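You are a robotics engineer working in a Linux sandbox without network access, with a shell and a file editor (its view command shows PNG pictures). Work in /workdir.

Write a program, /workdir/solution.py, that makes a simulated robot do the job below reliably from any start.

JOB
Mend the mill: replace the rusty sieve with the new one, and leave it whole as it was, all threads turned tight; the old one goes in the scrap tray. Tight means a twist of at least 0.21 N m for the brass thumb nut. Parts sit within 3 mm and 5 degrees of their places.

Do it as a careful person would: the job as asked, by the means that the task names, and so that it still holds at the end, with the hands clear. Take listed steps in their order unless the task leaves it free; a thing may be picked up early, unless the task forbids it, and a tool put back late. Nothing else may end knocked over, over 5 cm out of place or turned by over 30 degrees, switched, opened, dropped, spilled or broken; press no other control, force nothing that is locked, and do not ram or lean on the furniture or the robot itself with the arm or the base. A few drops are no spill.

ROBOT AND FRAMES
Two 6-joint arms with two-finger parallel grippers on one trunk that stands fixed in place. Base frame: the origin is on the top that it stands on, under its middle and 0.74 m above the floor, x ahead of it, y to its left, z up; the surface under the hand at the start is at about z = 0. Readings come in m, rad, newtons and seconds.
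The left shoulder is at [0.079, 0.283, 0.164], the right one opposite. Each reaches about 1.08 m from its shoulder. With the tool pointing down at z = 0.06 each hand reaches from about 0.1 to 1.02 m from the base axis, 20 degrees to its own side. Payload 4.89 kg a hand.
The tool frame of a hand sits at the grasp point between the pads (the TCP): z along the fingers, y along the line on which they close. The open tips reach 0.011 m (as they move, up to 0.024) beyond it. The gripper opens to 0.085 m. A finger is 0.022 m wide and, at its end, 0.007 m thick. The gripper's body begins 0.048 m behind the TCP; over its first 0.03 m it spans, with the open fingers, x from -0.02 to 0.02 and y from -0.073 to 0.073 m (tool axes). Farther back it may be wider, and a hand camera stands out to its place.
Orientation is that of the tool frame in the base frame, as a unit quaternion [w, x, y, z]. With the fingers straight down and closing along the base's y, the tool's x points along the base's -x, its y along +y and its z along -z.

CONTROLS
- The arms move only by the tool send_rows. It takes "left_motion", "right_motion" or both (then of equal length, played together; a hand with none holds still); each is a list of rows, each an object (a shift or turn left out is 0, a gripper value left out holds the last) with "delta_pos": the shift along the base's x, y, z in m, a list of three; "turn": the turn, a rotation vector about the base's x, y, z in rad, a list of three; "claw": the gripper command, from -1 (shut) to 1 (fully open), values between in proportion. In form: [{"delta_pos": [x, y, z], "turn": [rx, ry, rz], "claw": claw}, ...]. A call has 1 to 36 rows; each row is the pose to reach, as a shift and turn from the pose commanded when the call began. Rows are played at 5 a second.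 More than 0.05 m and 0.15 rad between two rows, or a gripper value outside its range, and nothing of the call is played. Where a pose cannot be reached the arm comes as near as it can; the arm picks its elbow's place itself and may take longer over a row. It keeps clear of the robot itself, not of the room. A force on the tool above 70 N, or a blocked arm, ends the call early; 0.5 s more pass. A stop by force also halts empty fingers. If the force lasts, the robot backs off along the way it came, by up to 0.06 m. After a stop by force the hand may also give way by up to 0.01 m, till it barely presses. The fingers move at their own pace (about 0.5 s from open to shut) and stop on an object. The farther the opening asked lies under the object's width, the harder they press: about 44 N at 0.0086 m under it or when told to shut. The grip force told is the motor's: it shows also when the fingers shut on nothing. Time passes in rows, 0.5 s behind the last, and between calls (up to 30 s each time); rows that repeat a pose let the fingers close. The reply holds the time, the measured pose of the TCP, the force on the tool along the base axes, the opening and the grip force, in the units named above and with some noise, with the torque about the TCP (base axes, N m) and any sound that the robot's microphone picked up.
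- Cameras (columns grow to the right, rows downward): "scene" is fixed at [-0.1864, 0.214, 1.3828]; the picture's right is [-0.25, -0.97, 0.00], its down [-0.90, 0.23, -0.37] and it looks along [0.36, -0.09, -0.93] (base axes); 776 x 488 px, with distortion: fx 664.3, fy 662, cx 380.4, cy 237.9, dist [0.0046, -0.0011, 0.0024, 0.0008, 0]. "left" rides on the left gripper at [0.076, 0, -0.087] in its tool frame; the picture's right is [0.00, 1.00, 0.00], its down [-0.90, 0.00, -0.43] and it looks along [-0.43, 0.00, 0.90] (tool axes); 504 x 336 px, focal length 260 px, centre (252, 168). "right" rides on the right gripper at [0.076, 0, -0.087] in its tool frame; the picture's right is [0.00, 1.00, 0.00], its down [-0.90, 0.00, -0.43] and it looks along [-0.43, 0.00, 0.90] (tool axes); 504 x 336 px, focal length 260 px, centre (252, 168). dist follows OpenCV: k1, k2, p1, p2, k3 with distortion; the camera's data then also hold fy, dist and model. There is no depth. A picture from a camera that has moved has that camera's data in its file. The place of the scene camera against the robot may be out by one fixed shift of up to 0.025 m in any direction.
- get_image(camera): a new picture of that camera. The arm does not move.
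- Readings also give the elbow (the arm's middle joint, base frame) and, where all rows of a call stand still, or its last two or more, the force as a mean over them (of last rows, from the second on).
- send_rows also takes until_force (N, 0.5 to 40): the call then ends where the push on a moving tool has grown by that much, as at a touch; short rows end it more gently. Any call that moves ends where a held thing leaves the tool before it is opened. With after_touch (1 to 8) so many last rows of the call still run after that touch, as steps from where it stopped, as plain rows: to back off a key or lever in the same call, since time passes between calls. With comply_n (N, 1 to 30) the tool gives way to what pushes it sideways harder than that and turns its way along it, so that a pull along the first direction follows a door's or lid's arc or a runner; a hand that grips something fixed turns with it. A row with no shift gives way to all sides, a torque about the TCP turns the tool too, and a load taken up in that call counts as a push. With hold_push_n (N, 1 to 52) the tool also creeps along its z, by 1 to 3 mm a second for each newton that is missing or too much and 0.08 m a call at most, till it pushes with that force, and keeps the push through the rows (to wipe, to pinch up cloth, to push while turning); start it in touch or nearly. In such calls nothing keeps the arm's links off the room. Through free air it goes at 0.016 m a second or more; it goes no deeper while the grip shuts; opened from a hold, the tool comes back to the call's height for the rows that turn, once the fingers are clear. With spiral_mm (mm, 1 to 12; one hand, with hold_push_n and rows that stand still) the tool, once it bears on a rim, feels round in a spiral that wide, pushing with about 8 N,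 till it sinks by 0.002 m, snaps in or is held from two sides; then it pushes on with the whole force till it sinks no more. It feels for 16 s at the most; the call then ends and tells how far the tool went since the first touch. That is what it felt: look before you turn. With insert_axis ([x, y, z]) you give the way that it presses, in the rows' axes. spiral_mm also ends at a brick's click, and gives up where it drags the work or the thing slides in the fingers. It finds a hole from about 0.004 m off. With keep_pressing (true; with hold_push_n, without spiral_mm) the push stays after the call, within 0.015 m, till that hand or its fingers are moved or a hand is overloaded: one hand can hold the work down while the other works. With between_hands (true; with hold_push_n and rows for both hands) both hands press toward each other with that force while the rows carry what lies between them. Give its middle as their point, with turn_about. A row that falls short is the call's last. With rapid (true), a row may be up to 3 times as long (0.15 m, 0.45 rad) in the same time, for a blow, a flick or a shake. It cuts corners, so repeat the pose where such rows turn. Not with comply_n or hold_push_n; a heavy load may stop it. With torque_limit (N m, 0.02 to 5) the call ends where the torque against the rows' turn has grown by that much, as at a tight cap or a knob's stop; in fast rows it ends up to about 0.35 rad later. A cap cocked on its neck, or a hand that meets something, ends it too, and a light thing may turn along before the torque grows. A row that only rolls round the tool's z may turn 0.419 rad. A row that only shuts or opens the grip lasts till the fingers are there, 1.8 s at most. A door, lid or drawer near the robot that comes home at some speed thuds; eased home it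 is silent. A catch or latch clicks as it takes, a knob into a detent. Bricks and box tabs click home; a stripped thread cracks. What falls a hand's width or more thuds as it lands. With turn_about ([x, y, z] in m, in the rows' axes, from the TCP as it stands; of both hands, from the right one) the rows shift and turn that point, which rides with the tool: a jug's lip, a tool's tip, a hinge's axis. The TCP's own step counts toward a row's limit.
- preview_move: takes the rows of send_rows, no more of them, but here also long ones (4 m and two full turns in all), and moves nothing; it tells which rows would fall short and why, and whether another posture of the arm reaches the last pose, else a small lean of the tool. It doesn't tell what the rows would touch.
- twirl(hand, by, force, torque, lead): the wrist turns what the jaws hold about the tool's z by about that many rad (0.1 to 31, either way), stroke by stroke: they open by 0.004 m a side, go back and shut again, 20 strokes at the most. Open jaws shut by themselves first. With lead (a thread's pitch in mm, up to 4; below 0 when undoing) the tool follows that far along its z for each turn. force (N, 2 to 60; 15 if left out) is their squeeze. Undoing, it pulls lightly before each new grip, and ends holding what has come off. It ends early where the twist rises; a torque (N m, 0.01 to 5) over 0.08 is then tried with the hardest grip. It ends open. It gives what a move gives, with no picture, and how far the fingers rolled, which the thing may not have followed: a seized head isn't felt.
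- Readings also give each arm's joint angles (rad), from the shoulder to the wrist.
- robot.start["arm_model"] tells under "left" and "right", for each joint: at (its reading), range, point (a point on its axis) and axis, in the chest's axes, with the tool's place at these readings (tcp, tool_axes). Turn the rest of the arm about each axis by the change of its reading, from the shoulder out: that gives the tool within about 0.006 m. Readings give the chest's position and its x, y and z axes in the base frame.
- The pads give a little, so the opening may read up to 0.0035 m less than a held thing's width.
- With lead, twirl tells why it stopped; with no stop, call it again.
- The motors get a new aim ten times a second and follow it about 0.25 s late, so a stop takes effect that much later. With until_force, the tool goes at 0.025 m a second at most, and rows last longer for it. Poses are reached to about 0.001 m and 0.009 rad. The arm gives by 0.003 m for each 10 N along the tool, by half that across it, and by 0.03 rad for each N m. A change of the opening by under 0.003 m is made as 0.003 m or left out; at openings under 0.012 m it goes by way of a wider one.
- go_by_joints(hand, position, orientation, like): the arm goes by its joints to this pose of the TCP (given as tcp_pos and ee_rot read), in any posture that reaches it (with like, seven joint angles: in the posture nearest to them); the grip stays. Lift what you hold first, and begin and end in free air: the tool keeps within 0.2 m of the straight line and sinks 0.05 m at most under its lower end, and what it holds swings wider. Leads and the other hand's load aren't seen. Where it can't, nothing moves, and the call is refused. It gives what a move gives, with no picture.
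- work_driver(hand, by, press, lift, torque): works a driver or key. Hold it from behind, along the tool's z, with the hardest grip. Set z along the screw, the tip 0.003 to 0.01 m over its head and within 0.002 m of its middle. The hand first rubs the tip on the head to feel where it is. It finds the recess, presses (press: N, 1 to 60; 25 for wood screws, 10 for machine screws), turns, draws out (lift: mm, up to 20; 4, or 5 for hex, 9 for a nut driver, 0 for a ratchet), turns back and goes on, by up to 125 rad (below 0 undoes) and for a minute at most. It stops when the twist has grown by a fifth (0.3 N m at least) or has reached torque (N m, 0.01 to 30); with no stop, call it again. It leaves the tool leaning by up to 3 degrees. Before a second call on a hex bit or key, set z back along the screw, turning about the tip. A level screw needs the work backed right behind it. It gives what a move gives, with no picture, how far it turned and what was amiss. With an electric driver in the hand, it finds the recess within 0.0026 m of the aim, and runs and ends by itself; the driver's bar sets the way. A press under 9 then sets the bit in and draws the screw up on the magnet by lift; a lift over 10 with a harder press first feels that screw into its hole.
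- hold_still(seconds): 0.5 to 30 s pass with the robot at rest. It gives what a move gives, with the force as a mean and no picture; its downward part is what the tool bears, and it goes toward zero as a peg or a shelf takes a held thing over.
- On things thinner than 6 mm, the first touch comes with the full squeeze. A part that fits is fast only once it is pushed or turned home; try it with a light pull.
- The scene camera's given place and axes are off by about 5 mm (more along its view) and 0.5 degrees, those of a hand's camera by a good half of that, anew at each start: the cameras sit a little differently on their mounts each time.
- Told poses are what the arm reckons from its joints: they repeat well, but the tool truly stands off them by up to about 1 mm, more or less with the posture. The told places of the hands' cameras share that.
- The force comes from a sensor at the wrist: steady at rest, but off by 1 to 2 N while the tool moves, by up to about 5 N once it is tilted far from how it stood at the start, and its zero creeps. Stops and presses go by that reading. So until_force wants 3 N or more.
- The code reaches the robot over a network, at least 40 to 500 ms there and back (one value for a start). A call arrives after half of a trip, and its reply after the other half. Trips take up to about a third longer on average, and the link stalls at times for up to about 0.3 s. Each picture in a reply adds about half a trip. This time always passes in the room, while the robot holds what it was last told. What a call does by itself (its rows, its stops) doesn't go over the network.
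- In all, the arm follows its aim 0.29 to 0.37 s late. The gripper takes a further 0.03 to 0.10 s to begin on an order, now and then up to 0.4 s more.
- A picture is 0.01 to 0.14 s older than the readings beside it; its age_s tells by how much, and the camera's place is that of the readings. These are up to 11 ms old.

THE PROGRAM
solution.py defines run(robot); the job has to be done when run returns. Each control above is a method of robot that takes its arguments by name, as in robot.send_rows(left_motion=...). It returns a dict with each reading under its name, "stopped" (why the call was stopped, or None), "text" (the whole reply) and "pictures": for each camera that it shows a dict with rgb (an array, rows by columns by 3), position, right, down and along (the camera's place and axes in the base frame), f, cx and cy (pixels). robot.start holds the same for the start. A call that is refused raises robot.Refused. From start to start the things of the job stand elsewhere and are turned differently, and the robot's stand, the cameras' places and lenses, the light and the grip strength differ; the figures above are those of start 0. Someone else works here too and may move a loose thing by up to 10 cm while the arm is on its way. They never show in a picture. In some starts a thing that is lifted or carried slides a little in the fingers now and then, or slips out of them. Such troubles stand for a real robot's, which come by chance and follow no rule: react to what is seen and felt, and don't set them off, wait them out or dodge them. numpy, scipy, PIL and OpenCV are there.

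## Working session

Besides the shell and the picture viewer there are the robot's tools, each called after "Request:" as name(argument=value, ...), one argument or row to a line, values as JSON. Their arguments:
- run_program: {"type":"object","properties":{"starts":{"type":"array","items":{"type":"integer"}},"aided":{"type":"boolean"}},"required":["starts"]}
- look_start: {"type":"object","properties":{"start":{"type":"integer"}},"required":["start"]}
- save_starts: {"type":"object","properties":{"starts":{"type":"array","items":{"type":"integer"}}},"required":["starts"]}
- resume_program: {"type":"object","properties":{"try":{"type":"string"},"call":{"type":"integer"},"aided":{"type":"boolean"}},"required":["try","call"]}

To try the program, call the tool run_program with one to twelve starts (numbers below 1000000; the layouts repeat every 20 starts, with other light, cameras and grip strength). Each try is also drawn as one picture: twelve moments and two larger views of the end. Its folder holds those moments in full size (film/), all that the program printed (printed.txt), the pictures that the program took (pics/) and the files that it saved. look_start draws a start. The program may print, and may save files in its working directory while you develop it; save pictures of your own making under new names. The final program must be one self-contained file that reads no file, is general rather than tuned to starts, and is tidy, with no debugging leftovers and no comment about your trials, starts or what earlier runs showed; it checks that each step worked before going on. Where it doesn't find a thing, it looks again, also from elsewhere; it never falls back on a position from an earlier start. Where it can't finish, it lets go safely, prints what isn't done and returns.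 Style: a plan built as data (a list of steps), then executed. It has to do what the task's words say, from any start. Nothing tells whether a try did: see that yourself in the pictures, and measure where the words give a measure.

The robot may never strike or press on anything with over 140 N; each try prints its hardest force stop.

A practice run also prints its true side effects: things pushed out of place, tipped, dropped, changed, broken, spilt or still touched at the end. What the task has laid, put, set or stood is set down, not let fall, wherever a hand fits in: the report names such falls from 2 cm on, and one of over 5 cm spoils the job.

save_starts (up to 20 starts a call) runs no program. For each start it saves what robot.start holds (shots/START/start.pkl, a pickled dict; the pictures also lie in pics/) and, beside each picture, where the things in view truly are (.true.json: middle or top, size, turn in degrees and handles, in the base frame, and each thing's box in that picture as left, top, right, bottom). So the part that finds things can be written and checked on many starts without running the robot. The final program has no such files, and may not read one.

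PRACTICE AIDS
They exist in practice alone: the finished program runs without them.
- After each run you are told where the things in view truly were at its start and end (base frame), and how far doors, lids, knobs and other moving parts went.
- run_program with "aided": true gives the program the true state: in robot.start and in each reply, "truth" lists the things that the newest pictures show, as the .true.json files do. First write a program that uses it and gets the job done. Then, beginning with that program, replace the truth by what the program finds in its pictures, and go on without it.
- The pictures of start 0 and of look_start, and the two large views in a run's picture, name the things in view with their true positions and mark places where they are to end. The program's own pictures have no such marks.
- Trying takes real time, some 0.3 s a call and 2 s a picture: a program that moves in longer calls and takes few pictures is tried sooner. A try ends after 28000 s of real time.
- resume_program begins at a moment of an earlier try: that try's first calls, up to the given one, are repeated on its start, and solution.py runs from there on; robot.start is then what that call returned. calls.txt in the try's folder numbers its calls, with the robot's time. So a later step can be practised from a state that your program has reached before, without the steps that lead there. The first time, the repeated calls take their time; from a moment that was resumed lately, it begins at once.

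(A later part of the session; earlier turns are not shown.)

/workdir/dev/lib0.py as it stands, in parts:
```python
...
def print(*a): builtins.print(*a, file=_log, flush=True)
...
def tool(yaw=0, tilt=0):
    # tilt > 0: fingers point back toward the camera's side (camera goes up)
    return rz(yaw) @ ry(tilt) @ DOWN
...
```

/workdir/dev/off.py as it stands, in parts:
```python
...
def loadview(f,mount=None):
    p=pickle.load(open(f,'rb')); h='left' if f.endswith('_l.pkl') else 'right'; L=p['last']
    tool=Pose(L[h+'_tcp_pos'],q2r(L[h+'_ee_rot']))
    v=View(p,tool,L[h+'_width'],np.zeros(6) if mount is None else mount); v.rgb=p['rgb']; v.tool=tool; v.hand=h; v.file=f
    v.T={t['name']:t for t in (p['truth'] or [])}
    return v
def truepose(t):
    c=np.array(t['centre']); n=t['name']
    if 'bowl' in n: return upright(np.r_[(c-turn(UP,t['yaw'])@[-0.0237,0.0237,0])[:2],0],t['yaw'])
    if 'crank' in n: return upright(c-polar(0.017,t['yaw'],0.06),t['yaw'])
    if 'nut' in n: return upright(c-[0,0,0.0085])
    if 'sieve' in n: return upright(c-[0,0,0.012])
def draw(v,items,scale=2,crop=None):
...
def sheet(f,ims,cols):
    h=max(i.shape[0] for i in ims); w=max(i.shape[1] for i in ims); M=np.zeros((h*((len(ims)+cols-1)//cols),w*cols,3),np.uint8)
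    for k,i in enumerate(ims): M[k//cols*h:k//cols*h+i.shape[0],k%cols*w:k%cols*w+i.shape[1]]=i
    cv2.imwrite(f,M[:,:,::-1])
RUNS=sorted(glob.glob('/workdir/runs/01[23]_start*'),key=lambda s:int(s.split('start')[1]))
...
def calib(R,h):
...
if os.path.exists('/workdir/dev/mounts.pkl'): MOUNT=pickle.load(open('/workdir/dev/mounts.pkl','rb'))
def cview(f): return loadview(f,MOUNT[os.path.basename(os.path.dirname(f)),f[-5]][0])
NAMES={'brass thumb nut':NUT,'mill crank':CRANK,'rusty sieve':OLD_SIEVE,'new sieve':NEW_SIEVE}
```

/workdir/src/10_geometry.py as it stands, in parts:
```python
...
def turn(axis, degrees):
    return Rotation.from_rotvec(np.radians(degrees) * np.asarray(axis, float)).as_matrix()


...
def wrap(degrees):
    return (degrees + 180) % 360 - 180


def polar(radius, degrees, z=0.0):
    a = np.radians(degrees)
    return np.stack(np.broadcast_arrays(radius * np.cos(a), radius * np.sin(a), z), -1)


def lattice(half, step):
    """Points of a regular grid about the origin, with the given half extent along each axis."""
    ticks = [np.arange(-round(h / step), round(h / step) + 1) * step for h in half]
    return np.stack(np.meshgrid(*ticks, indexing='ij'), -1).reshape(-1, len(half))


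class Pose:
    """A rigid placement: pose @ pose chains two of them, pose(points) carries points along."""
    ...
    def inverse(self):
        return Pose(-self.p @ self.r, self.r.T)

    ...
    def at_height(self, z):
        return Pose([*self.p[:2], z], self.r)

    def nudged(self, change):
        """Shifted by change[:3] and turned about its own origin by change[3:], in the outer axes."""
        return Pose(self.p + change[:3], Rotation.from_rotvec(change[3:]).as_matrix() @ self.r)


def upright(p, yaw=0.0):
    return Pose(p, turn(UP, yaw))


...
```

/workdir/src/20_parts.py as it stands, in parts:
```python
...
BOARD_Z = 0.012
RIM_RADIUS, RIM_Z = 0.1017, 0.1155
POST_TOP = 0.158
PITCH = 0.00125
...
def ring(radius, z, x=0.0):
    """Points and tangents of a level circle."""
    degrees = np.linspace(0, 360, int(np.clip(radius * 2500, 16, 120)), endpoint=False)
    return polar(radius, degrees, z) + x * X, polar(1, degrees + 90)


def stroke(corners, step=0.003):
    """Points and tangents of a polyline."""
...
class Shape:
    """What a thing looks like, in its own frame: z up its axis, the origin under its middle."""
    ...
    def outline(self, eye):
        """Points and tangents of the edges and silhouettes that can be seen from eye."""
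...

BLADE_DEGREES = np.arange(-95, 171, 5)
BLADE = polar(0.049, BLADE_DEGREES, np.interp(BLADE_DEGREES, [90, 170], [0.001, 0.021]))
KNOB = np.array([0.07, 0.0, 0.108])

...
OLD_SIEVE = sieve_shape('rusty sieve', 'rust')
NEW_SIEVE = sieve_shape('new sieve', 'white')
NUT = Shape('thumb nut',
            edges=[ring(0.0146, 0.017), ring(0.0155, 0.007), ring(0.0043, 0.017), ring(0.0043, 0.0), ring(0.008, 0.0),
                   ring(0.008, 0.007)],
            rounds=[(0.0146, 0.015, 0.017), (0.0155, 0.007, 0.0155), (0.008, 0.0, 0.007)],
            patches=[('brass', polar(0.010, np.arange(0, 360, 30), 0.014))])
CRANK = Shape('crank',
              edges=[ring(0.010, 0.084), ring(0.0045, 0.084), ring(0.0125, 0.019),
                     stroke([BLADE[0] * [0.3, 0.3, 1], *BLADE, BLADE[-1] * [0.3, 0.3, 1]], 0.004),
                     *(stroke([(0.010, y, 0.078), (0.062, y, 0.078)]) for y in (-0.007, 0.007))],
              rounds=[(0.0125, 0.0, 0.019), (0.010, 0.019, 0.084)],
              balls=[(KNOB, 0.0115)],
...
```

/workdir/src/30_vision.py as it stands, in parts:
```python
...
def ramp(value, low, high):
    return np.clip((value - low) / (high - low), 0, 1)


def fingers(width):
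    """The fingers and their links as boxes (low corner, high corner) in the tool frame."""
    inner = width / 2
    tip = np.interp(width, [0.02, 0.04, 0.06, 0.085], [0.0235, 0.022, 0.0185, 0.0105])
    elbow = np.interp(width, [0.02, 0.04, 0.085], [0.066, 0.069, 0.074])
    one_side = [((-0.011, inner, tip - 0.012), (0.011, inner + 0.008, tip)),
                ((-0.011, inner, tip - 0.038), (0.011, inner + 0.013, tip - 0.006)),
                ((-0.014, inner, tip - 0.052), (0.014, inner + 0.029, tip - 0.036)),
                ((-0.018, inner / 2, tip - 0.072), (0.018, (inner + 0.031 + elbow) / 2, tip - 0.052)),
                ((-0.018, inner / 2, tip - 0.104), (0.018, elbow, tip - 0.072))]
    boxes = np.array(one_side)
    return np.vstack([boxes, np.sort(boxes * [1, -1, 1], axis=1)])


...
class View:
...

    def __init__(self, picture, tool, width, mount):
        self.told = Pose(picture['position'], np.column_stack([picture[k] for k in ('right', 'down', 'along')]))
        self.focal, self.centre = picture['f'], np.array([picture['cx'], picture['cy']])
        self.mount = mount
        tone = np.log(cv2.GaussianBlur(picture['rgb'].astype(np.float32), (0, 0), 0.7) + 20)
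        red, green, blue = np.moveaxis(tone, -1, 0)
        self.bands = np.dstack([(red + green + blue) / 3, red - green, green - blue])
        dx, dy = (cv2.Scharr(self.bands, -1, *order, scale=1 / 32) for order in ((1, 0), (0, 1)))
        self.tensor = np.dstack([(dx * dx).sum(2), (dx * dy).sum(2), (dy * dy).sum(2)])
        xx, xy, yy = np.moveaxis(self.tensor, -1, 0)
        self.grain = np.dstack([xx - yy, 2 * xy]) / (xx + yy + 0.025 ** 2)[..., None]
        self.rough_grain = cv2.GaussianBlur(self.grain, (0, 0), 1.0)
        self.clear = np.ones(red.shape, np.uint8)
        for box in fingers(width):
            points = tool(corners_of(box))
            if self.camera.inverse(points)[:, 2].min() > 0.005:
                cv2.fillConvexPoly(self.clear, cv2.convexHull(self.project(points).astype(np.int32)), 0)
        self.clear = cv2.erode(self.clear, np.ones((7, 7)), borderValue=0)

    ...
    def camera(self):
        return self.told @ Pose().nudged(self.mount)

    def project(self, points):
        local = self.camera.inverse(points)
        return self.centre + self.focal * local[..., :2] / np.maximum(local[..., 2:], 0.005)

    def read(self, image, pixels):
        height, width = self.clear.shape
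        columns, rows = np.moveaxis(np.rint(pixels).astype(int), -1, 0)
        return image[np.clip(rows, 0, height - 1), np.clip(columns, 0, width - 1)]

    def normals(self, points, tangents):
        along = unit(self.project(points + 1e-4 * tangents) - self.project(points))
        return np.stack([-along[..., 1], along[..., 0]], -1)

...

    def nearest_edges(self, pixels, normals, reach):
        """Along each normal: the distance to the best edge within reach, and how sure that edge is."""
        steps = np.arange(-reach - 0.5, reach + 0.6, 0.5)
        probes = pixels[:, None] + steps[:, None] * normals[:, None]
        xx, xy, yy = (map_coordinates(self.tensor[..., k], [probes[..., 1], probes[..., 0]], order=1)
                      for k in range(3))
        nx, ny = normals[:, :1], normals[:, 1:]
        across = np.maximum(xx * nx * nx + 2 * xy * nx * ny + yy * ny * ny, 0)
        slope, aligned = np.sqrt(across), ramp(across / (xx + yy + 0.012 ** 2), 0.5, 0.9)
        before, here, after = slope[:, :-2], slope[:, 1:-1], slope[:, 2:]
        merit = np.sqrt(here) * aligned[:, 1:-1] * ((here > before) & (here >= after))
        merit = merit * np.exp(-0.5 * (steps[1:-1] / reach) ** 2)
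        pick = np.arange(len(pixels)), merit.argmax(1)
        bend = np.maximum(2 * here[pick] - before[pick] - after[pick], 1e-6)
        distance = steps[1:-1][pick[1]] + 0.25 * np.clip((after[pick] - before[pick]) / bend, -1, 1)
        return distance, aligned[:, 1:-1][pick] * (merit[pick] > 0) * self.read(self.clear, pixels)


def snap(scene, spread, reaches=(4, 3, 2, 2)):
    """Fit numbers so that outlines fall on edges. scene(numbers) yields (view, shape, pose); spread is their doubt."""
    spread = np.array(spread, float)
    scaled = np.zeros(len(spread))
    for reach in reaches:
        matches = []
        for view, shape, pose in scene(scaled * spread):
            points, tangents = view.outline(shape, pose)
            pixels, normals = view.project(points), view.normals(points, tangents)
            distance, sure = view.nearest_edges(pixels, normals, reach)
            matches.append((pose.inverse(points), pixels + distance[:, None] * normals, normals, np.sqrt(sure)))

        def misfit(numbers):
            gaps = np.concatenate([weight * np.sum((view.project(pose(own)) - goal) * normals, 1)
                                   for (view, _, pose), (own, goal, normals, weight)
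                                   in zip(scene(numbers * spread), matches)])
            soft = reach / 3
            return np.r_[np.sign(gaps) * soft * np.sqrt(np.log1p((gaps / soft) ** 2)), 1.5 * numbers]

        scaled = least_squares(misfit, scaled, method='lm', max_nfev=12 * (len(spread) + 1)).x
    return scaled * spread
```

View /workdir/v/m1.png

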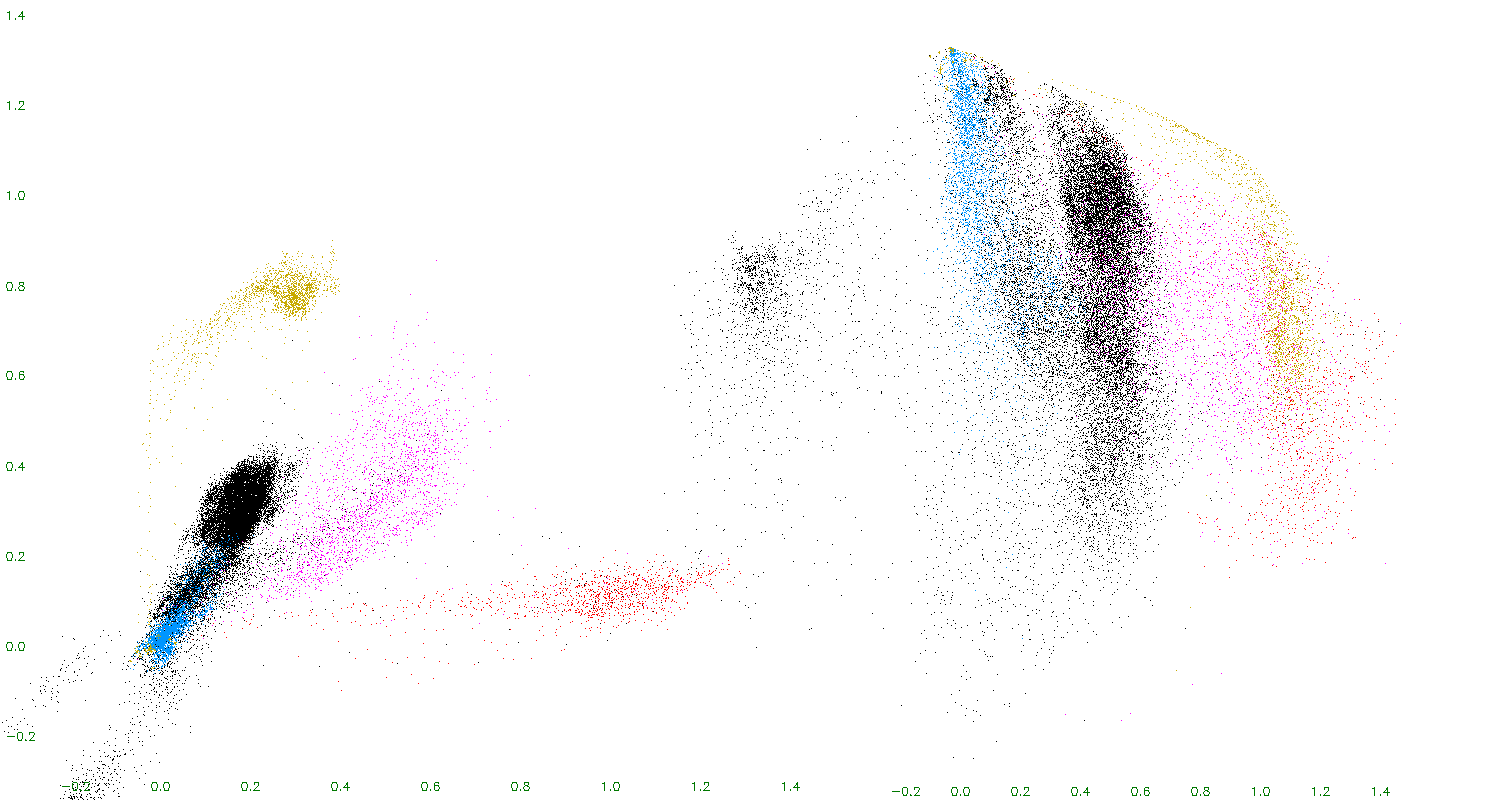

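```bash
cd /workdir && python3 - <<'E'
s=open('src/30_vision.py').read()
s=s.replace('''def fingers(width):''','''# How much a pixel has a colour, from the logarithms of red over green and of green over blue.
COLOURS = {
    'brass': lambda rg, gb: ramp(gb - 0.6 * rg, 0.32, 0.46),
    'rust': lambda rg, gb: ramp(rg - 0.4 * gb, 0.16, 0.26) * ramp(rg - gb, 0.55, 0.40),
    'red': lambda rg, gb: ramp(rg - gb, 0.35, 0.60),
    'white': lambda rg, gb: ramp(np.hypot(rg, gb), 0.26, 0.14),
    'blue': lambda rg, gb: ramp(gb, -0.10, -0.25),
}


def fingers(width):''')
s=s.replace("def __init__(self, picture, tool, width, mount):","def __init__(self, picture, tool, width, mount, mill=None):")
s=s.replace("        self.mount = mount\n","        self.mount, self.mill = mount, mill\n")
s=s.replace('''        self.tensor = np.dstack(''','''        self.colour = {name: rule(red - green, green - blue) for name, rule in COLOURS.items()}
        self.tensor = np.dstack(''')
s=s.replace('''    def normals(self, points, tangents):''','''    def sees(self, points):
        """Whether points are in the picture, hidden neither by the fingers nor by the wall of the bowl."""
        seen = self.read(self.clear, self.project(points)) > 0
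        if self.mill is None or self.camera.p[2] < RIM_Z + 0.02:
            return seen
        own, eye = points - self.mill.p, self.camera.p - self.mill.p
        height = own[..., 2]
        crossing = own + (eye - own) * ((RIM_Z - height) / np.maximum(eye[2] - height, 1e-6))[..., None]
        through_mouth = np.hypot(crossing[..., 0], crossing[..., 1]) < RIM_RADIUS - 0.002
        inside = np.hypot(own[..., 0], own[..., 1]) < np.interp(height, *BOWL_WALL, left=0)
        return seen & ((height > RIM_Z - 0.002) | (through_mouth == inside))

    def normals(self, points, tangents):''')
s=s.replace('''    def nearest_edges(self''','''    def evidence(self, shape, pose, shifts, rough):
        """For each shift of the pose: edge agreement, share of the outline in sight, and colour agreement."""
        points, tangents = self.outline(shape, pose)
        nx, ny = self.normals(points, tangents).T
        points = points + shifts[:, None]
        seen = self.sees(points)
        grain = self.read(self.rough_grain if rough else self.grain, self.project(points))
        edges = (grain[..., 0] * (nx * nx - ny * ny) + grain[..., 1] * 2 * nx * ny) * seen
        tint = np.zeros(len(shifts))
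        for colour, patch in shape.patches:
            patch = pose(patch) + shifts[:, None]
            shown = self.sees(patch)
            found = self.read(self.colour[colour], self.project(patch)) * shown
            tint += found.sum(1) / np.maximum(shown.sum(1), 1) / len(shape.patches)
        return edges.mean(1), seen.mean(1), tint

    def nearest_edges(self''')
s=s.replace("return distance, aligned[:, 1:-1][pick] * (merit[pick] > 0) * self.read(self.clear, pixels)","return distance, aligned[:, 1:-1][pick] * (merit[pick] > 0)")
s=s.replace("normals, np.sqrt(sure)))","normals,\n                            np.sqrt(sure) * view.sees(points)))")
s+='''
def agreement(shape, views, pose, shifts=np.zeros((1, 3)), rough=False):
    """How well the pictures bear out the shape at each shift of the pose: by its edges, and by its colour."""
    edges, seen, tint = np.array([view.evidence(shape, pose, shifts, rough) for view in views]).transpose(1, 0, 2)
    weight = np.maximum(seen.sum(0), 0.5 * len(views))
    return edges.sum(0) / weight, (tint * seen).sum(0) / weight


@dataclass
class Match:
    pose: Pose
    edges: float
    tint: float

    @property
    def merit(self):
        return self.edges + 0.25 * self.tint


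def refine(shape, views, pose, spread):
    """Fit a pose that is nearly right. spread holds the doubt in its three shifts and three turns."""
    free = np.flatnonzero(spread)

    def moved(numbers):
        return pose.nudged(np.eye(6)[:, free] @ numbers)

    fitted = moved(snap(lambda numbers: [(view, shape, moved(numbers)) for view in views], np.array(spread)[free]))
    edges, tint = agreement(shape, views, fitted)
    return Match(fitted, edges[0], tint[0])


def search(shape, views, poses, half, spread, keep=4):
    """The best match among the poses, each shifted about within half; the most promising ones are refined."""
    trials = []
    for pose in poses:
        distance = min(np.linalg.norm(view.camera.p - pose.p) for view in views)
        shifts = lattice(half, max(0.0015, 2.5 * distance / views[0].focal))
        edges, tint = agreement(shape, views, pose, shifts, rough=True)
        merit = edges + 0.15 * tint
        trials.append((merit.max(), pose + shifts[merit.argmax()]))
    trials.sort(key=lambda trial: -trial[0])
    return max((refine(shape, views, pose, spread) for _, pose in trials[:keep]), key=lambda match: match.merit)

'''
open('src/30_vision.py','w').write(s)
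s=open('src/20_parts.py').read()
s=s.replace("POST_TOP = 0.158","BOWL_WALL = [0.044, 0.060, RIM_Z], [0.058, 0.058, 0.0995]    # heights, radii\nPOST_TOP = 0.158")
open('src/20_parts.py','w').write(s)
s=open('dev/off.py').read()
s=s.replace("def cview(f): return loadview(f,MOUNT[os.path.basename(os.path.dirname(f)),f[-5]][0])",
"""def cview(f):
    m=MOUNT[os.path.basename(os.path.dirname(f)),f[-5]]; v=loadview(f,m[0]); v.mill=Pose(m[1]); v.off=np.r_[m[2],0]
    if 'vegetable mill bowl' in v.T: v.mill=truepose(v.T['vegetable mill bowl'])+v.off
    return v""")
open('dev/off.py','w').write(s)
E
cat > /tmp/t5.py <<'E'
import sys; sys.path.insert(0,'dev')
from off import *
import time
from collections import defaultdict
res=defaultdict(list); ims=[]
for R in RUNS:
    if R.endswith(('start3',)): continue
    for f in sorted(glob.glob(R+'/*_[lr].pkl')):
        tag=os.path.basename(f)[3:-6]
        if not tag.startswith(('over_','near_','left_','done_','pre_')): continue
        n={'nut':'brass thumb nut','bra':'brass thumb nut','mil':'mill crank','ank':'mill crank','rus':'rusty sieve','new':'new sieve'}[tag[-3:]]
        v=cview(f)
        if n not in v.T or v.T[n]['tilt']>3: continue
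        s=NAMES[n]; P=truepose(v.T[n])+v.off
        zs={NUT:[0.012,0.138],CRANK:[0.012,0.054],OLD_SIEVE:[0.016,0.048],NEW_SIEVE:[0.012,0.048]}[s]; z=min(zs,key=lambda z:abs(z-P.p[2])); P=P.at_height(z)
        m=search(s,[v],[P+np.r_[np.random.uniform(-.005,.005,2),0]],[0.012,0.012,0],[.003,.003,0,0,0,0.05*(s is CRANK)])
        e=(m.pose.p-P.p)@turn(UP,v.tool.yaw)*1000
        res[tag,z].append([e[0],e[1],wrap(m.pose.yaw-P.yaw),m.edges,m.tint])
        if R.endswith('start12') and tag.startswith(('over','near')): ims.append(draw(v,[(s,m.pose)],2.5,(m.pose([0,0,0.03 if s is CRANK else 0.01]),75)))
for k,a in sorted(res.items()):
    a=np.array(a); print(k,len(a),'mean',a[:,:3].mean(0),'sd',a[:,:3].std(0),'max',np.abs(a[:,:2]).max().round(1),'edges',np.percentile(a[:,3],[0,50]),'tint',np.percentile(a[:,4],[0,50]))
sheet('v/m1.png',ims,4)
E
time python3 /tmp/t5.py
```

```text
('done_crank', 0.054) 11 mean [ 0.3  -0.01  0.11] sd [0.92 0.5  0.31] max 1.6 edges [0.42 0.49] tint [0.98 1.  ]
('done_new', 0.048) 9 mean [ 0.18 -0.62  0.  ] sd [1.31 0.88 0.  ] max 3.0 edges [0.51 0.58] tint [0.92 1.  ]
('done_nut', 0.138) 11 mean [0.29 0.12 0.  ] sd [0.42 0.55 0.  ] max 1.1 edges [0.68 0.73] tint [1. 1.]
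('left_bra', 0.012) 12 mean [0.7  0.45 0.  ] sd [0.55 0.56 0.  ] max 1.8 edges [0.86 0.87] tint [0.82 1.  ]
('left_mil', 0.012) 11 mean [ 1.31  0.12 -0.26] sd [0.69 0.54 0.35] max 2.6 edges [0.56 0.66] tint [0.96 1.  ]
('left_rus', 0.016) 11 mean [1.09 0.58 0.  ] sd [0.37 0.46 0.  ] max 1.8 edges [0.92 0.93] tint [0.79 0.92]
('near_bra', 0.012) 11 mean [0.07 0.28 0.  ] sd [0.55 0.68 0.  ] max 1.1 edges [0.71 0.76] tint [1. 1.]
('near_mil', 0.012) 11 mean [ 0.31 -0.16 -0.09] sd [0.81 0.49 0.37] max 1.5 edges [0.6  0.65] tint [1. 1.]
('near_mil', 0.054) 12 mean [ 0.6  -0.07  0.03] sd [0.89 0.38 0.34] max 1.8 edges [0.52 0.57] tint [0.97 1.  ]
('near_new', 0.012) 20 mean [0.44 0.13 0.  ] sd [0.87 0.84 0.  ] max 2.3 edges [0.65 0.78] tint [0.81 1.  ]
('near_rus', 0.048) 11 mean [0.77 0.15 0.  ] sd [0.35 0.41 0.  ] max 1.2 edges [0.7  0.73] tint [0.64 0.93]
('over_bra', 0.012) 11 mean [1.6  1.02 0.  ] sd [0.59 0.52 0.  ] max 2.9 edges [0.71 0.79] tint [1. 1.]
('over_mil', 0.012) 11 mean [ 1.22 -0.06 -0.25] sd [0.73 0.59 0.44] max 2.6 edges [0.53 0.64] tint [0.99 1.  ]
('over_mil', 0.054) 12 mean [ 0.62  0.01 -0.1 ] sd [0.77 0.43 0.34] max 1.7 edges [0.54 0.57] tint [1. 1.]
('over_new', 0.012) 20 mean [1.8  0.02 0.  ] sd [0.62 0.77 0.  ] max 2.8 edges [0.73 0.87] tint [1. 1.]
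('over_nut', 0.138) 13 mean [0.08 0.1  0.  ] sd [0.47 0.19 0.  ] max 0.8 edges [0.62 0.71] tint [1. 1.]
('over_rus', 0.048) 11 mean [0.8  0.45 0.  ] sd [0.68 0.6  0.  ] max 1.9 edges [0.63 0.72] tint [0.66 0.9 ]
('pre_bra', 0.012) 11 mean [-0.65  0.17  0.  ] sd [0.52 0.77 0.  ] max 1.7 edges [0.67 0.78] tint [1. 1.]
('pre_mil', 0.012) 11 mean [-0.99 -0.21 -0.22] sd [0.75 0.65 0.49] max 1.9 edges [0.56 0.65] tint [0. 1.]
('pre_mil', 0.054) 12 mean [-0.67 -0.22 -0.09] sd [1.19 0.45 0.43] max 2.8 edges [0.49 0.54] tint [0.   0.47]
('pre_new', 0.012) 18 mean [0.68 0.12 0.  ] sd [1.  0.9 0. ] max 2.2 edges [0.61 0.73] tint [0.8 1. ]
('pre_nut', 0.138) 13 mean [-0.62 -0.23  0.  ] sd [0.49 0.26 0.  ] max 1.5 edges [0.61 0.69] tint [0.96 1.  ]
('pre_rus', 0.048) 11 mean [ 0.73 -0.29  0.  ] sd [0.44 0.56 0.  ] max 1.3 edges [0.64 0.69] tint [0.41 0.66]
real	0m12.821s
user	0m12.582s
sys	0m0.174s
```

View /workdir/v/m1.png

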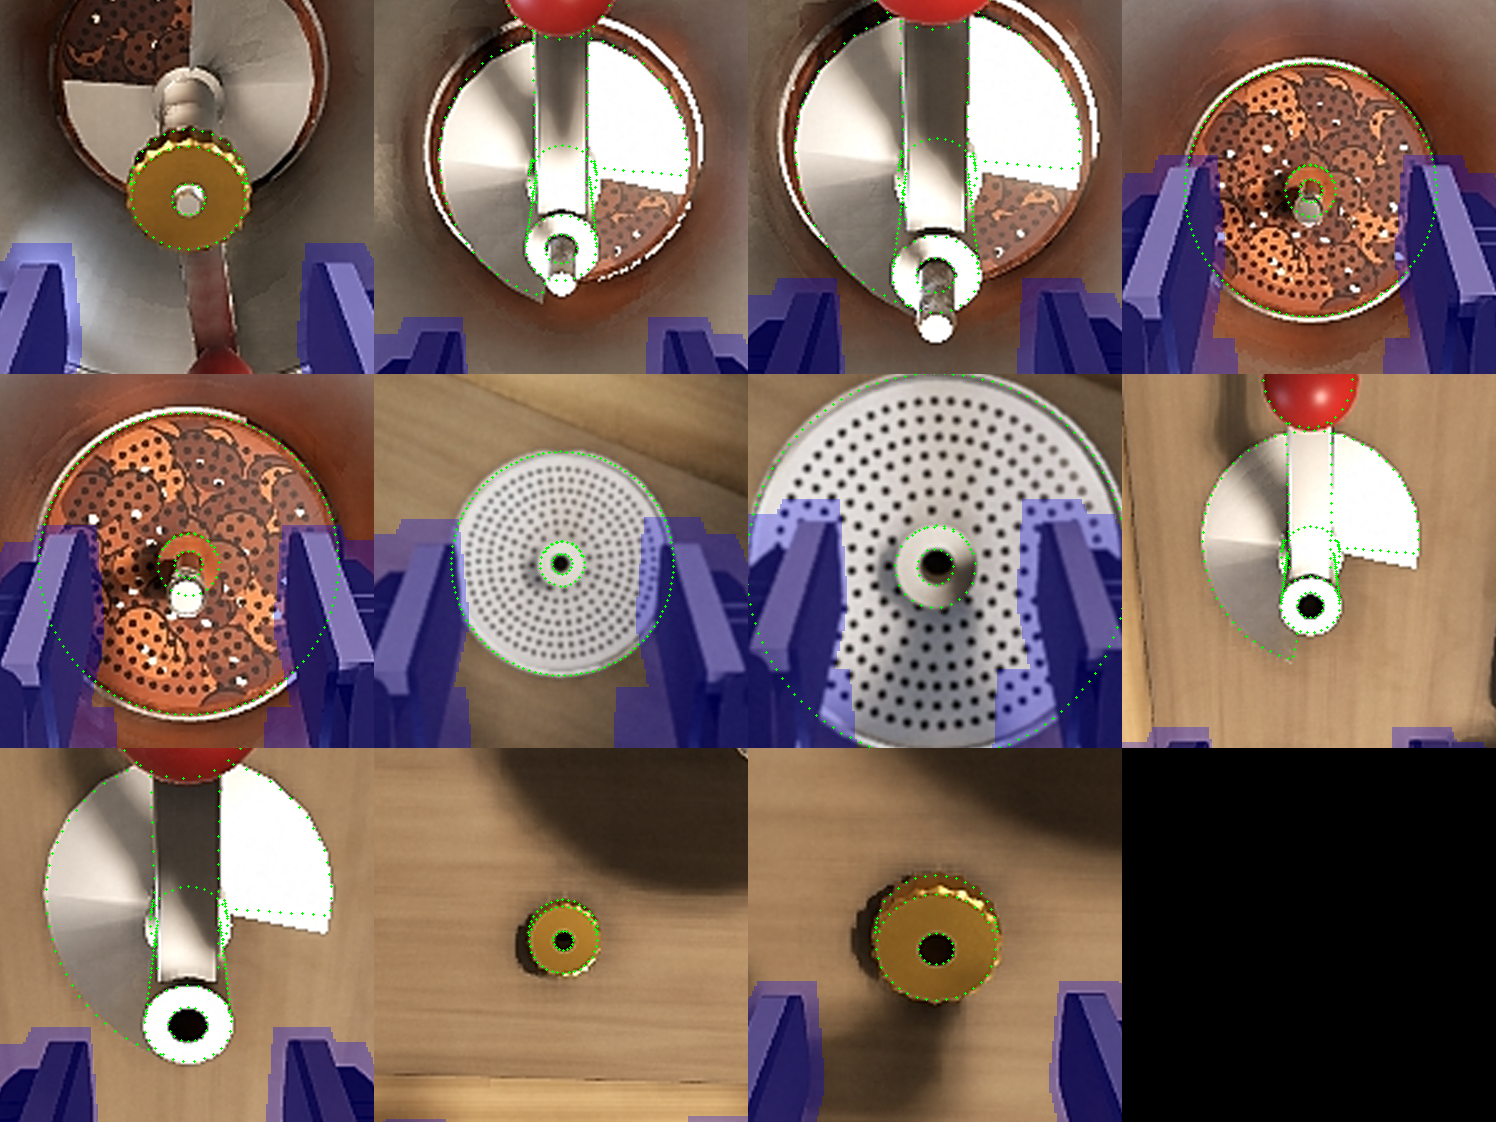

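```bash
cd /workdir && sed -i 's/RIM_RADIUS, RIM_Z = 0.1017, 0.1155/RIM_RADIUS, RIM_Z = 0.1017, 0.116/; s/ring(0.0146, 0.017), ring(0.0155, 0.007)/ring(0.0146, 0.0167), ring(0.0155, 0.007)/; s/(0.0146, 0.015, 0.017), (0.0155/(0.0146, 0.015, 0.0167), (0.0155/' src/20_parts.py && cat > /tmp/t6.py <<'E'
import sys; sys.path.insert(0,'dev')
import off
from off import *
M={(os.path.basename(R),h):calib(R,h) for R in RUNS for h in 'rl'}
pickle.dump(M,open('dev/mounts.pkl','wb')); off.MOUNT=M
a=np.array([m[0] for m in M.values()]); print(a.mean(0)[:3]*1000,np.degrees(a.mean(0)[3:]),np.degrees(a.std(0)[3:]))
M['015_start1','a']=M['015_start1','d']=M['015_start1','e']=M['015_start1','p']=M['013_start1','r']
obs=[]
for R in RUNS:
    if R.endswith(('start3','start2','start4')): continue
    for f in sorted(glob.glob(R+'/*_mil_r.pkl')):
        if not any(k in f for k in ('over_','near_','left_')): continue
        v=cview(f); P=truepose(v.T['mill crank'])+v.off
        if P.p[2]>0.03: continue
        P=P.at_height(0.012); obs.append((v,refine(CRANK,[v],P,[.003,.003,0,0,0,.05]).pose))
for n in ('cr_a','cr_d','cr_e','cr_top'):
    v=loadview(f'runs/015_start1/{n}.pkl',M['013_start1','r'][0]); P=refine(CRANK,[v],upright((0.3753,-0.2149,0.012),-90),[.003,.003,0,0,0,.05]).pose; obs+=[(v,P)]*5
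def piece(name,edges,spread,balls=[]):
    s=Shape('p',edges,balls=balls); free=np.flatnonzero(spread)
    x=snap(lambda y:[(v,s,P@Pose().nudged(np.eye(6)[:,free]@y)) for v,P in obs],np.array(spread)[free],(8,6,4,3,2)); x=np.eye(6)[:,free]@x
    print(name,x[:3]*1000,np.degrees(x[3:]), np.mean([agreement(s,[v],P@Pose().nudged(x))[0] for v,P in obs]).round(2))
piece('start edge',[stroke([BLADE[0]*[.3,.3,1],BLADE[0]])],[.01,0,0,0,0,.2])
piece('end edge',[stroke([BLADE[-1]*[.3,.3,1],BLADE[-1]])],[0,0,.01,0,0,.2])
for i in range(0,53,7):
    b=BLADE[i:i+8]; a=BLADE_DEGREES[i:i+8].mean(); s=Shape('p',[stroke(b,0.002)])
    x=snap(lambda y:[(v,s,P@Pose(polar(y[0],a,y[1]))) for v,P in obs],[.005,.005],(6,4,3,2)); print('blade',a,b[:,2].mean().round(4),x*1000)
piece('top',[ring(.01,.084),ring(.0045,.084)],[.005,.005,.005,0,0,0])
piece('collar',[ring(.0125,.019)],[0,0,.005,0,0,0])
for y in (-.007,.007): piece('arm',[stroke([(0.010, y, 0.078), (0.062, y, 0.078)])],[0,.005,.005,0,0,0])
piece('knob',[stroke([(0,0,0),(0,0,0.001)])],[.005,.005,.005,0,0,0],balls=[(KNOB,0.0115)])
E
python3 /tmp/t6.py
```

```text
[ 0.37  0.33 -1.26] [ 0.1  -0.06  0.07] [0.14 0.15 0.11]
start edge [-0.26  0.    0.  ] [ 0.    0.   -7.37] 0.88
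end edge [0.   0.   1.75] [0.   0.   0.33] 0.43
blade -77.5 0.001 [0.61 0.42]
blade -42.5 0.001 [0.38 0.13]
blade -7.5 0.001 [0.19 0.06]
blade 27.5 0.001 [ 0.25 -0.05]
blade 62.5 0.001 [0.27 0.05]
blade 97.5 0.0033 [ 0.24 -0.92]
blade 132.5 0.0116 [ 0.38 -2.21]
blade 160.0 0.0185 [0.44 0.37]
top [-0.23  0.05  0.76] [0. 0. 0.] 0.83
collar [0.   0.   0.68] [0. 0. 0.] 0.2
arm [ 0.   -0.16 -0.48] [0. 0. 0.] 0.59
arm [ 0.   -0.05  0.96] [0. 0. 0.] 0.59
knob [ 0.17 -0.    2.3 ] [0. 0. 0.] 0.76
```

```bash
cd /workdir && python3 - <<'E'
s=open('src/20_parts.py').read()
s=s.replace("""BLADE_DEGREES = np.arange(-95, 171, 5)
BLADE = polar(0.049, BLADE_DEGREES, np.interp(BLADE_DEGREES, [90, 170], [0.001, 0.021]))
KNOB = np.array([0.07, 0.0, 0.108])""","""BLADE_DEGREES = np.linspace(-102, 170, 55)
BLADE = polar(0.0493, BLADE_DEGREES, np.interp(BLADE_DEGREES, [75, 110, 140, 170], [0.001, 0.004, 0.0115, 0.023]))
KNOB = np.array([0.07, 0.0, 0.110])""")
s=s.replace("ring(0.010, 0.084), ring(0.0045, 0.084), ring(0.0125, 0.019),","ring(0.010, 0.0845), ring(0.0045, 0.0845),").replace("(0.010, 0.019, 0.084)]","(0.010, 0.019, 0.0845)]")
open('src/20_parts.py','w').write(s)
E
python3 /tmp/t5.py | cut -c1-170; cat > /tmp/t7.py <<'E'
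import sys; sys.path.insert(0,'dev')
from off import *
from collections import defaultdict
res=defaultdict(list); ims=[]
for R in RUNS:
    if R.endswith(('start3','start6','start8','start2')): continue
    G={}
    for f in sorted(glob.glob(R+'/*_[lr].pkl')):
        tag=os.path.basename(f)[3:-6]
        if not tag.startswith(('grip_','lift_','carried_','aim_')): continue
        n={'nut':'brass thumb nut','bra':'brass thumb nut','mil':'mill crank','ank':'mill crank','rus':'rusty sieve','new':'new sieve'}[tag[-3:]]
        v=cview(f); s=NAMES[n]
        if tag.startswith('grip'):
            P=truepose(v.T[n])+v.off
            zs={NUT:[0.012,0.138],CRANK:[0.012,0.054],OLD_SIEVE:[0.016,0.048],NEW_SIEVE:[0.012,0.048]}[s]; z=min(zs,key=lambda z:abs(z-P.p[2])); P=P.at_height(z)
            m=search(s,[v],[P],[0.004,0.004,0],[.003,.003,0,0,0,0.05*(s is CRANK)]); G[n]=v.tool.inverse@m.pose
            res['0grip y',n].append([0,G[n]([0,0,0.084 if s is CRANK else 0.02])[1]*1000,0,0,0,0,m.edges])
        if n not in G: continue
        P=v.tool@G[n]; c=np.array([0,0,{CRANK:0.075,NUT:0.012}.get(s,0.015)])
        v.mill=None
        m=search(s,[v],[P],[0.0,0.0,0.009],[.001,.001,.004,.03,.03,0.05*(s is CRANK)])
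        e=(m.pose(c)-P(c))@turn(UP,v.tool.yaw)*1000; r=Rotation.from_matrix(m.pose.r@P.r.T).as_rotvec(degrees=True)@turn(UP,v.tool.yaw)
        res[tag[:4],n].append([*e,*r,m.edges])
        if abs(e[2])>2 or abs(r[:2]).max()>3: print(f[-35:],e,r,round(m.edges,2),v.T.get(n,{}).get('centre'),v.tool.p)
        if R.endswith('start13') and tag.startswith(('grip','aim')): ims.append(draw(v,[(s,m.pose)],2,(m.pose([0,0,0.06 if s is CRANK else 0.01]),100)))
for k,a in sorted(res.items()):
    a=np.array(a); print(k,len(a),'mean',a[:,:6].mean(0),'sd',a[:,:6].std(0),'edges',np.percentile(a[:,6],[0,50]))
sheet('v/m1.png',ims,4)
E
python3 /tmp/t7.py
```

```text
('done_crank', 0.054) 11 mean [1.22 0.03 0.05] sd [1.07 0.53 0.32] max 3.3 edges [0.46 0.55] tint [1. 1.]
('done_new', 0.048) 9 mean [-0.15 -0.63  0.  ] sd [1.28 0.87 0.  ] max 3.2 edges [0.51 0.58] tint [0.91 1.  ]
('done_nut', 0.138) 11 mean [0.2  0.22 0.  ] sd [0.37 0.6  0.  ] max 1.4 edges [0.66 0.72] tint [1. 1.]
('left_bra', 0.012) 12 mean [0.38 0.45 0.  ] sd [0.51 0.52 0.  ] max 1.4 edges [0.84 0.87] tint [0.82 1.  ]
('left_mil', 0.012) 11 mean [ 1.11  0.14 -0.28] sd [0.7  0.56 0.39] max 2.4 edges [0.67 0.72] tint [0.94 1.  ]
('left_rus', 0.016) 11 mean [0.78 0.61 0.  ] sd [0.37 0.41 0.  ] max 1.4 edges [0.91 0.94] tint [0.79 0.91]
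('near_bra', 0.012) 11 mean [-0.    0.25  0.  ] sd [0.57 0.66 0.  ] max 1.1 edges [0.71 0.76] tint [1. 1.]
('near_mil', 0.012) 11 mean [ 0.35 -0.08 -0.24] sd [0.76 0.54 0.28] max 1.6 edges [0.72 0.78] tint [1. 1.]
('near_mil', 0.054) 12 mean [ 0.59 -0.07 -0.04] sd [0.99 0.39 0.35] max 2.7 edges [0.55 0.63] tint [0.65 1.  ]
('near_new', 0.012) 20 mean [0.49 0.13 0.  ] sd [1.03 0.83 0.  ] max 2.2 edges [0.63 0.75] tint [0.81 1.  ]
('near_rus', 0.048) 11 mean [0.6  0.19 0.  ] sd [0.35 0.39 0.  ] max 1.1 edges [0.71 0.73] tint [0.63 0.93]
('over_bra', 0.012) 11 mean [1.39 0.98 0.  ] sd [0.57 0.53 0.  ] max 2.6 edges [0.73 0.78] tint [1. 1.]
('over_mil', 0.012) 11 mean [ 1.04 -0.03 -0.33] sd [0.7  0.59 0.42] max 2.2 edges [0.65 0.72] tint [0.97 1.  ]
('over_mil', 0.054) 12 mean [ 0.78  0.04 -0.27] sd [0.86 0.4  0.4 ] max 2.6 edges [0.54 0.63] tint [0.77 1.  ]
('over_new', 0.012) 20 mean [1.64 0.08 0.  ] sd [0.73 0.88 0.  ] max 2.8 edges [0.68 0.85] tint [1. 1.]
('over_nut', 0.138) 13 mean [-0.    0.12  0.  ] sd [0.47 0.18 0.  ] max 0.9 edges [0.63 0.69] tint [1. 1.]
('over_rus', 0.048) 11 mean [0.72 0.33 0.  ] sd [0.4  0.38 0.  ] max 1.5 edges [0.7  0.72] tint [0.66 0.9 ]
('pre_bra', 0.012) 11 mean [-0.72  0.23  0.  ] sd [0.5  0.76 0.  ] max 1.7 edges [0.64 0.76] tint [1. 1.]
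('pre_mil', 0.012) 11 mean [-0.46 -0.19 -0.28] sd [0.69 0.65 0.4 ] max 1.4 edges [0.73 0.8 ] tint [0. 1.]
('pre_mil', 0.054) 12 mean [ 0.14 -0.2  -0.04] sd [1.32 0.44 0.37] max 2.3 edges [0.54 0.61] tint [0.   0.48]
('pre_new', 0.012) 18 mean [0.38 0.1  0.  ] sd [1.08 0.9  0.  ] max 2.3 edges [0.59 0.71] tint [0.8 1. ]
('pre_nut', 0.138) 13 mean [-0.66 -0.2   0.  ] sd [0.48 0.33 0.  ] max 1.4 edges [0.63 0.67] tint [0.98 1.  ]
('pre_rus', 0.048) 11 mean [ 0.8  -0.25  0.  ] sd [0.46 0.64 0.  ] max 1.4 edges [0.61 0.66] tint [0.44 0.66]
r/runs/012_start0/30_grip_rus_r.pkl [-0.44 -0.49  2.67] [-0.45  0.12  0.  ] 0.79 [0.242, 0.018, 0.06] [0.25 0.02 0.08]
r/runs/012_start0/31_lift_rus_r.pkl [-0.78 -0.61  2.44] [-0.31 -0.3  -0.  ] 0.93 [0.242, 0.017, 0.182] [0.25 0.02 0.2 ]
uns/012_start0/32_carried_rus_r.pkl [-0.37 -0.53  2.22] [-0.19 -0.01 -0.  ] 0.9 [0.227, -0.208, 0.182] [ 0.23 -0.21  0.2 ]
ir/runs/012_start0/50_aim_new_l.pkl [-1.01 -1.22  3.63] [-0.25 -0.58 -0.  ] 0.88 [0.243, 0.019, 0.173] [0.25 0.02 0.19]
uns/013_start1/32_carried_rus_r.pkl [-0.86 -0.78 -2.2 ] [-0.08  0.49  0.  ] 0.73 [0.21, -0.192, 0.178] [ 0.22 -0.19  0.2 ]
r/runs/013_start5/22_grip_mil_r.pkl [0.7  0.05 2.01] [-0.08  0.05  0.06] 0.63 [0.243, 0.039, 0.114] [0.24 0.06 0.14]
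r/runs/013_start5/30_grip_rus_r.pkl [-0.55 -0.55  2.95] [-0.72 -0.22  0.  ] 0.76 [0.242, 0.057, 0.06] [0.25 0.06 0.08]
r/runs/013_start5/31_lift_rus_r.pkl [-0.84 -0.69  3.68] [ 0.18 -0.81 -0.  ] 0.9 [0.242, 0.057, 0.177] [0.25 0.06 0.2 ]
r/runs/013_start5/40_lift_new_l.pkl [-1.22  0.72  3.41] [-0.21 -0.62 -0.  ] 0.88 [0.201, 0.247, 0.178] [0.21 0.25 0.2 ]
uns/013_start5/41_carried_new_l.pkl [-1.12  0.73  3.38] [ 0.17 -0.68  0.  ] 0.88 [0.243, 0.057, 0.177] [0.25 0.06 0.2 ]
r/runs/013_start7/22_grip_mil_r.pkl [0.54 0.33 2.23] [-0.39  0.37 -0.48] 0.64 [0.286, -0.021, 0.114] [ 0.29 -0.    0.14]
r/runs/013_start7/30_grip_rus_r.pkl [-0.99  0.5   2.6 ] [-0.43 -0.25 -0.  ] 0.75 [0.285, -0.004, 0.06] [ 0.29 -0.01  0.08]
r/runs/013_start7/31_lift_rus_r.pkl [-1.22  0.46  3.16] [-0.44 -0.47 -0.  ] 0.93 [0.284, -0.005, 0.178] [ 0.29 -0.01  0.2 ]
uns/013_start7/32_carried_rus_r.pkl [-1.2   0.68  2.84] [-0.48 -0.28 -0.  ] 0.91 [0.269, -0.23, 0.178] [ 0.28 -0.23  0.2 ]
r/runs/013_start7/39_grip_new_l.pkl [ 0.24 -0.52  3.32] [-0.12 -0.65 -0.  ] 0.89 [0.234, 0.184, 0.024] [0.24 0.18 0.04]
r/runs/013_start7/40_lift_new_l.pkl [ 0.34 -0.77  3.13] [-0.01 -0.72 -0.  ] 0.93 [0.234, 0.184, 0.178] [0.24 0.18 0.2 ]
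uns/013_start7/41_carried_new_l.pkl [ 0.26 -0.68  3.48] [-0.19 -0.66  0.  ] 0.91 [0.285, -0.002, 0.178] [ 0.29 -0.    0.2 ]
ir/runs/013_start7/42_aim_new_l.pkl [ 0.34 -0.22  3.06] [-0.05 -0.68 -0.  ] 0.91 [0.285, -0.003, 0.174] [ 0.29 -0.01  0.19]
r/runs/013_start9/30_grip_rus_r.pkl [-0.18  0.61  5.95] [-0.25 -0.75  0.  ] 0.78 [0.287, 0.022, 0.06] [0.29 0.03 0.08]
r/runs/013_start9/31_lift_rus_r.pkl [-0.95  1.18  3.15] [ 0.14 -0.07 -0.  ] 0.91 [0.287, 0.022, 0.178] [0.29 0.03 0.2 ]
/runs/013_start10/30_grip_rus_r.pkl [-0.85  0.61  5.09] [ 1.16  0.4  -0.  ] 0.76 [0.292, -0.011, 0.06] [ 0.3  -0.01  0.08]
/runs/013_start10/31_lift_rus_r.pkl [-1.43  0.25  2.59] [-0.13 -0.53  0.  ] 0.93 [0.291, -0.012, 0.178] [ 0.3  -0.01  0.2 ]
ns/013_start10/32_carried_rus_r.pkl [-1.39  0.39  2.31] [-0.23 -0.38  0.  ] 0.92 [0.275, -0.237, 0.177] [ 0.28 -0.24  0.2 ]
/runs/013_start10/40_lift_new_l.pkl [-0.67 -1.09  3.08] [-0.19 -0.9  -0.  ] 0.91 [0.239, 0.177, 0.177] [0.25 0.17 0.2 ]
ns/013_start10/41_carried_new_l.pkl [-0.55 -0.95  3.4 ] [-0.27 -0.92 -0.  ] 0.9 [0.293, -0.011, 0.178] [ 0.3  -0.01  0.2 ]
/runs/013_start10/58_grip_bra_r.pkl [ 1.03 -0.02  2.07] [ 0.29  1.05 -0.  ] 0.8 [0.441, -0.12, 0.021] [ 0.44 -0.12  0.04]
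/runs/013_start11/30_grip_rus_r.pkl [-0.45  0.49  6.59] [-0.51 -0.14 -0.  ] 0.73 [0.287, 0.025, 0.06] [0.29 0.02 0.08]
/runs/013_start11/31_lift_rus_r.pkl [-0.79  0.69  2.77] [-0.39 -0.65 -0.  ] 0.95 [0.287, 0.024, 0.179] [0.29 0.02 0.2 ]
ns/013_start11/32_carried_rus_r.pkl [-1.42  1.03  2.74] [-0.45 -0.42 -0.  ] 0.9 [0.264, -0.202, 0.178] [ 0.27 -0.2   0.2 ]
/runs/013_start11/40_lift_new_l.pkl [-0.58 -0.99  2.02] [ 0.62 -1.86 -0.  ] 0.88 [0.241, 0.214, 0.178] [0.25 0.21 0.2 ]
/runs/013_start12/30_grip_rus_r.pkl [-0.27 -0.54  2.37] [-0.5   0.03 -0.  ] 0.75 [0.286, 0.003, 0.06] [0.29 0.01 0.08]
/runs/013_start12/31_lift_rus_r.pkl [-0.11 -0.28  2.89] [ 0.04  0.1  -0.  ] 0.92 [0.286, 0.003, 0.178] [0.29 0.01 0.2 ]
ns/013_start12/32_carried_rus_r.pkl [ 0.02 -0.2   2.71] [0.08 0.11 0.  ] 0.91 [0.252, -0.221, 0.177] [ 0.26 -0.22  0.2 ]
/runs/013_start12/40_lift_new_l.pkl [0.48 0.01 4.  ] [ 0.09 -0.53  0.  ] 0.92 [0.249, 0.194, 0.178] [0.26 0.2  0.2 ]
ns/013_start12/41_carried_new_l.pkl [ 0.49 -0.05  4.05] [ 0.17 -0.38  0.  ] 0.92 [0.286, 0.003, 0.177] [0.29 0.01 0.2 ]
r/runs/013_start12/42_aim_new_l.pkl [0.58 0.09 3.89] [ 0.23 -0.39  0.  ] 0.93 [0.286, 0.002, 0.174] [0.29 0.01 0.19]
/runs/013_start13/22_grip_mil_r.pkl [0.33 1.22 2.2 ] [-0.39  0.82 -1.41] 0.65 [0.235, 0.008, 0.114] [0.23 0.02 0.14]
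/runs/013_start13/30_grip_rus_r.pkl [-0.84  0.46  4.98] [ 1.34  0.18 -0.  ] 0.74 [0.235, 0.025, 0.06] [0.24 0.02 0.08]
/runs/013_start13/31_lift_rus_r.pkl [-1.23  0.81  3.1 ] [ 0.22 -0.59 -0.  ] 0.95 [0.234, 0.025, 0.177] [0.24 0.02 0.2 ]
ns/013_start13/32_carried_rus_r.pkl [-1.45  0.7   2.79] [-0.26 -0.54  0.  ] 0.91 [0.209, -0.2, 0.177] [ 0.22 -0.2   0.2 ]
ns/013_start13/41_carried_new_l.pkl [ 0.76 -0.37 -4.58] [0.88 1.44 0.  ] 0.64 [0.237, 0.024, 0.174] [0.24 0.02 0.2 ]
r/runs/013_start13/42_aim_new_l.pkl [ 0.79 -0.24 -4.64] [0.77 1.23 0.  ] 0.64 [0.236, 0.026, 0.171] [0.24 0.02 0.19]
('0grip y', 'brass thumb nut') 9 mean [ 0.   -0.05  0.    0.    0.    0.  ] sd [0.   0.67 0.   0.   0.   0.  ] edges [0.74 0.78]
('0grip y', 'mill crank') 18 mean [0.   0.42 0.   0.   0.   0.  ] sd [0.   0.92 0.   0.   0.   0.  ] edges [0.52 0.64]
('0grip y', 'new sieve') 10 mean [ 0.   -0.46  0.    0.    0.    0.  ] sd [0.   1.08 0.   0.   0.   0.  ] edges [0.62 0.73]
('0grip y', 'rusty sieve') 9 mean [ 0.   -0.03  0.    0.    0.    0.  ] sd [0.   1.59 0.   0.   0.   0.  ] edges [0.65 0.67]
('aim_', 'brass thumb nut') 9 mean [ 0.72 -0.07  1.25  0.15  0.47 -0.  ] sd [0.17 0.1  0.21 0.08 0.21 0.  ] edges [0.72 0.8 ]
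('aim_', 'mill crank') 9 mean [ 0.45  0.17  0.94 -0.09 -0.16 -0.17] sd [0.19 0.54 0.31 0.22 0.06 0.49] edges [0.66 0.74]
('aim_', 'new sieve') 9 mean [-0.56 -0.38  0.77  0.58 -0.79 -0.  ] sd [0.85 0.84 2.56 0.99 1.09 0.  ] edges [0.64 0.86]
('carr', 'brass thumb nut') 9 mean [ 0.68  0.08  1.14  0.06  0.41 -0.  ] sd [0.15 0.14 0.22 0.15 0.19 0.  ] edges [0.74 0.79]
('carr', 'mill crank') 18 mean [ 0.19  0.18  1.15 -0.12 -0.14 -0.18] sd [0.53 0.46 0.34 0.22 0.62 0.48] edges [0.64 0.76]
('carr', 'new sieve') 9 mean [-0.5  -0.41  1.05  0.58 -0.51 -0.  ] sd [0.82 0.77 2.69 0.84 0.9  0.  ] edges [0.64 0.88]
('carr', 'rusty sieve') 9 mean [-0.99  0.13  1.66 -0.17 -0.33  0.  ] sd [0.48 0.66 1.6  0.61 0.45 0.  ] edges [0.73 0.9 ]
('grip', 'brass thumb nut') 9 mean [ 0.83 -0.03  1.77  0.07  1.07 -0.  ] sd [0.12 0.07 0.17 0.13 0.11 0.  ] edges [0.74 0.76]
('grip', 'mill crank') 18 mean [ 0.41  0.15  1.43 -0.08 -0.04 -0.31] sd [0.49 0.31 0.5  0.22 0.53 0.38] edges [0.58 0.7 ]
('grip', 'new sieve') 10 mean [-0.72 -0.46  0.93  0.67 -1.23 -0.  ] sd [0.52 0.75 1.08 1.03 0.85 0.  ] edges [0.81 0.88]
('grip', 'rusty sieve') 9 mean [-0.47  0.1   3.71  0.    0.04 -0.  ] sd [0.39 0.49 1.94 0.73 0.46 0.  ] edges [0.65 0.75]
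('lift', 'brass thumb nut') 9 mean [ 0.7  -0.16  1.06  0.11  0.39  0.  ] sd [0.2  0.14 0.36 0.15 0.27 0.  ] edges [0.69 0.77]
('lift', 'mill crank') 18 mean [ 0.25  0.24  1.24 -0.16 -0.17 -0.19] sd [0.62 0.45 0.39 0.25 0.65 0.5 ] edges [0.69 0.76]
('lift', 'new sieve') 9 mean [-0.57 -0.55  1.96  0.38 -1.13 -0.  ] sd [0.62 0.83 1.57 0.63 0.87 0.  ] edges [0.81 0.88]
('lift', 'rusty sieve') 9 mean [-0.95  0.04  2.63 -0.07 -0.33 -0.  ] sd [0.36 0.8  1.02 0.24 0.37 0.  ] edges [0.83 0.93]
```

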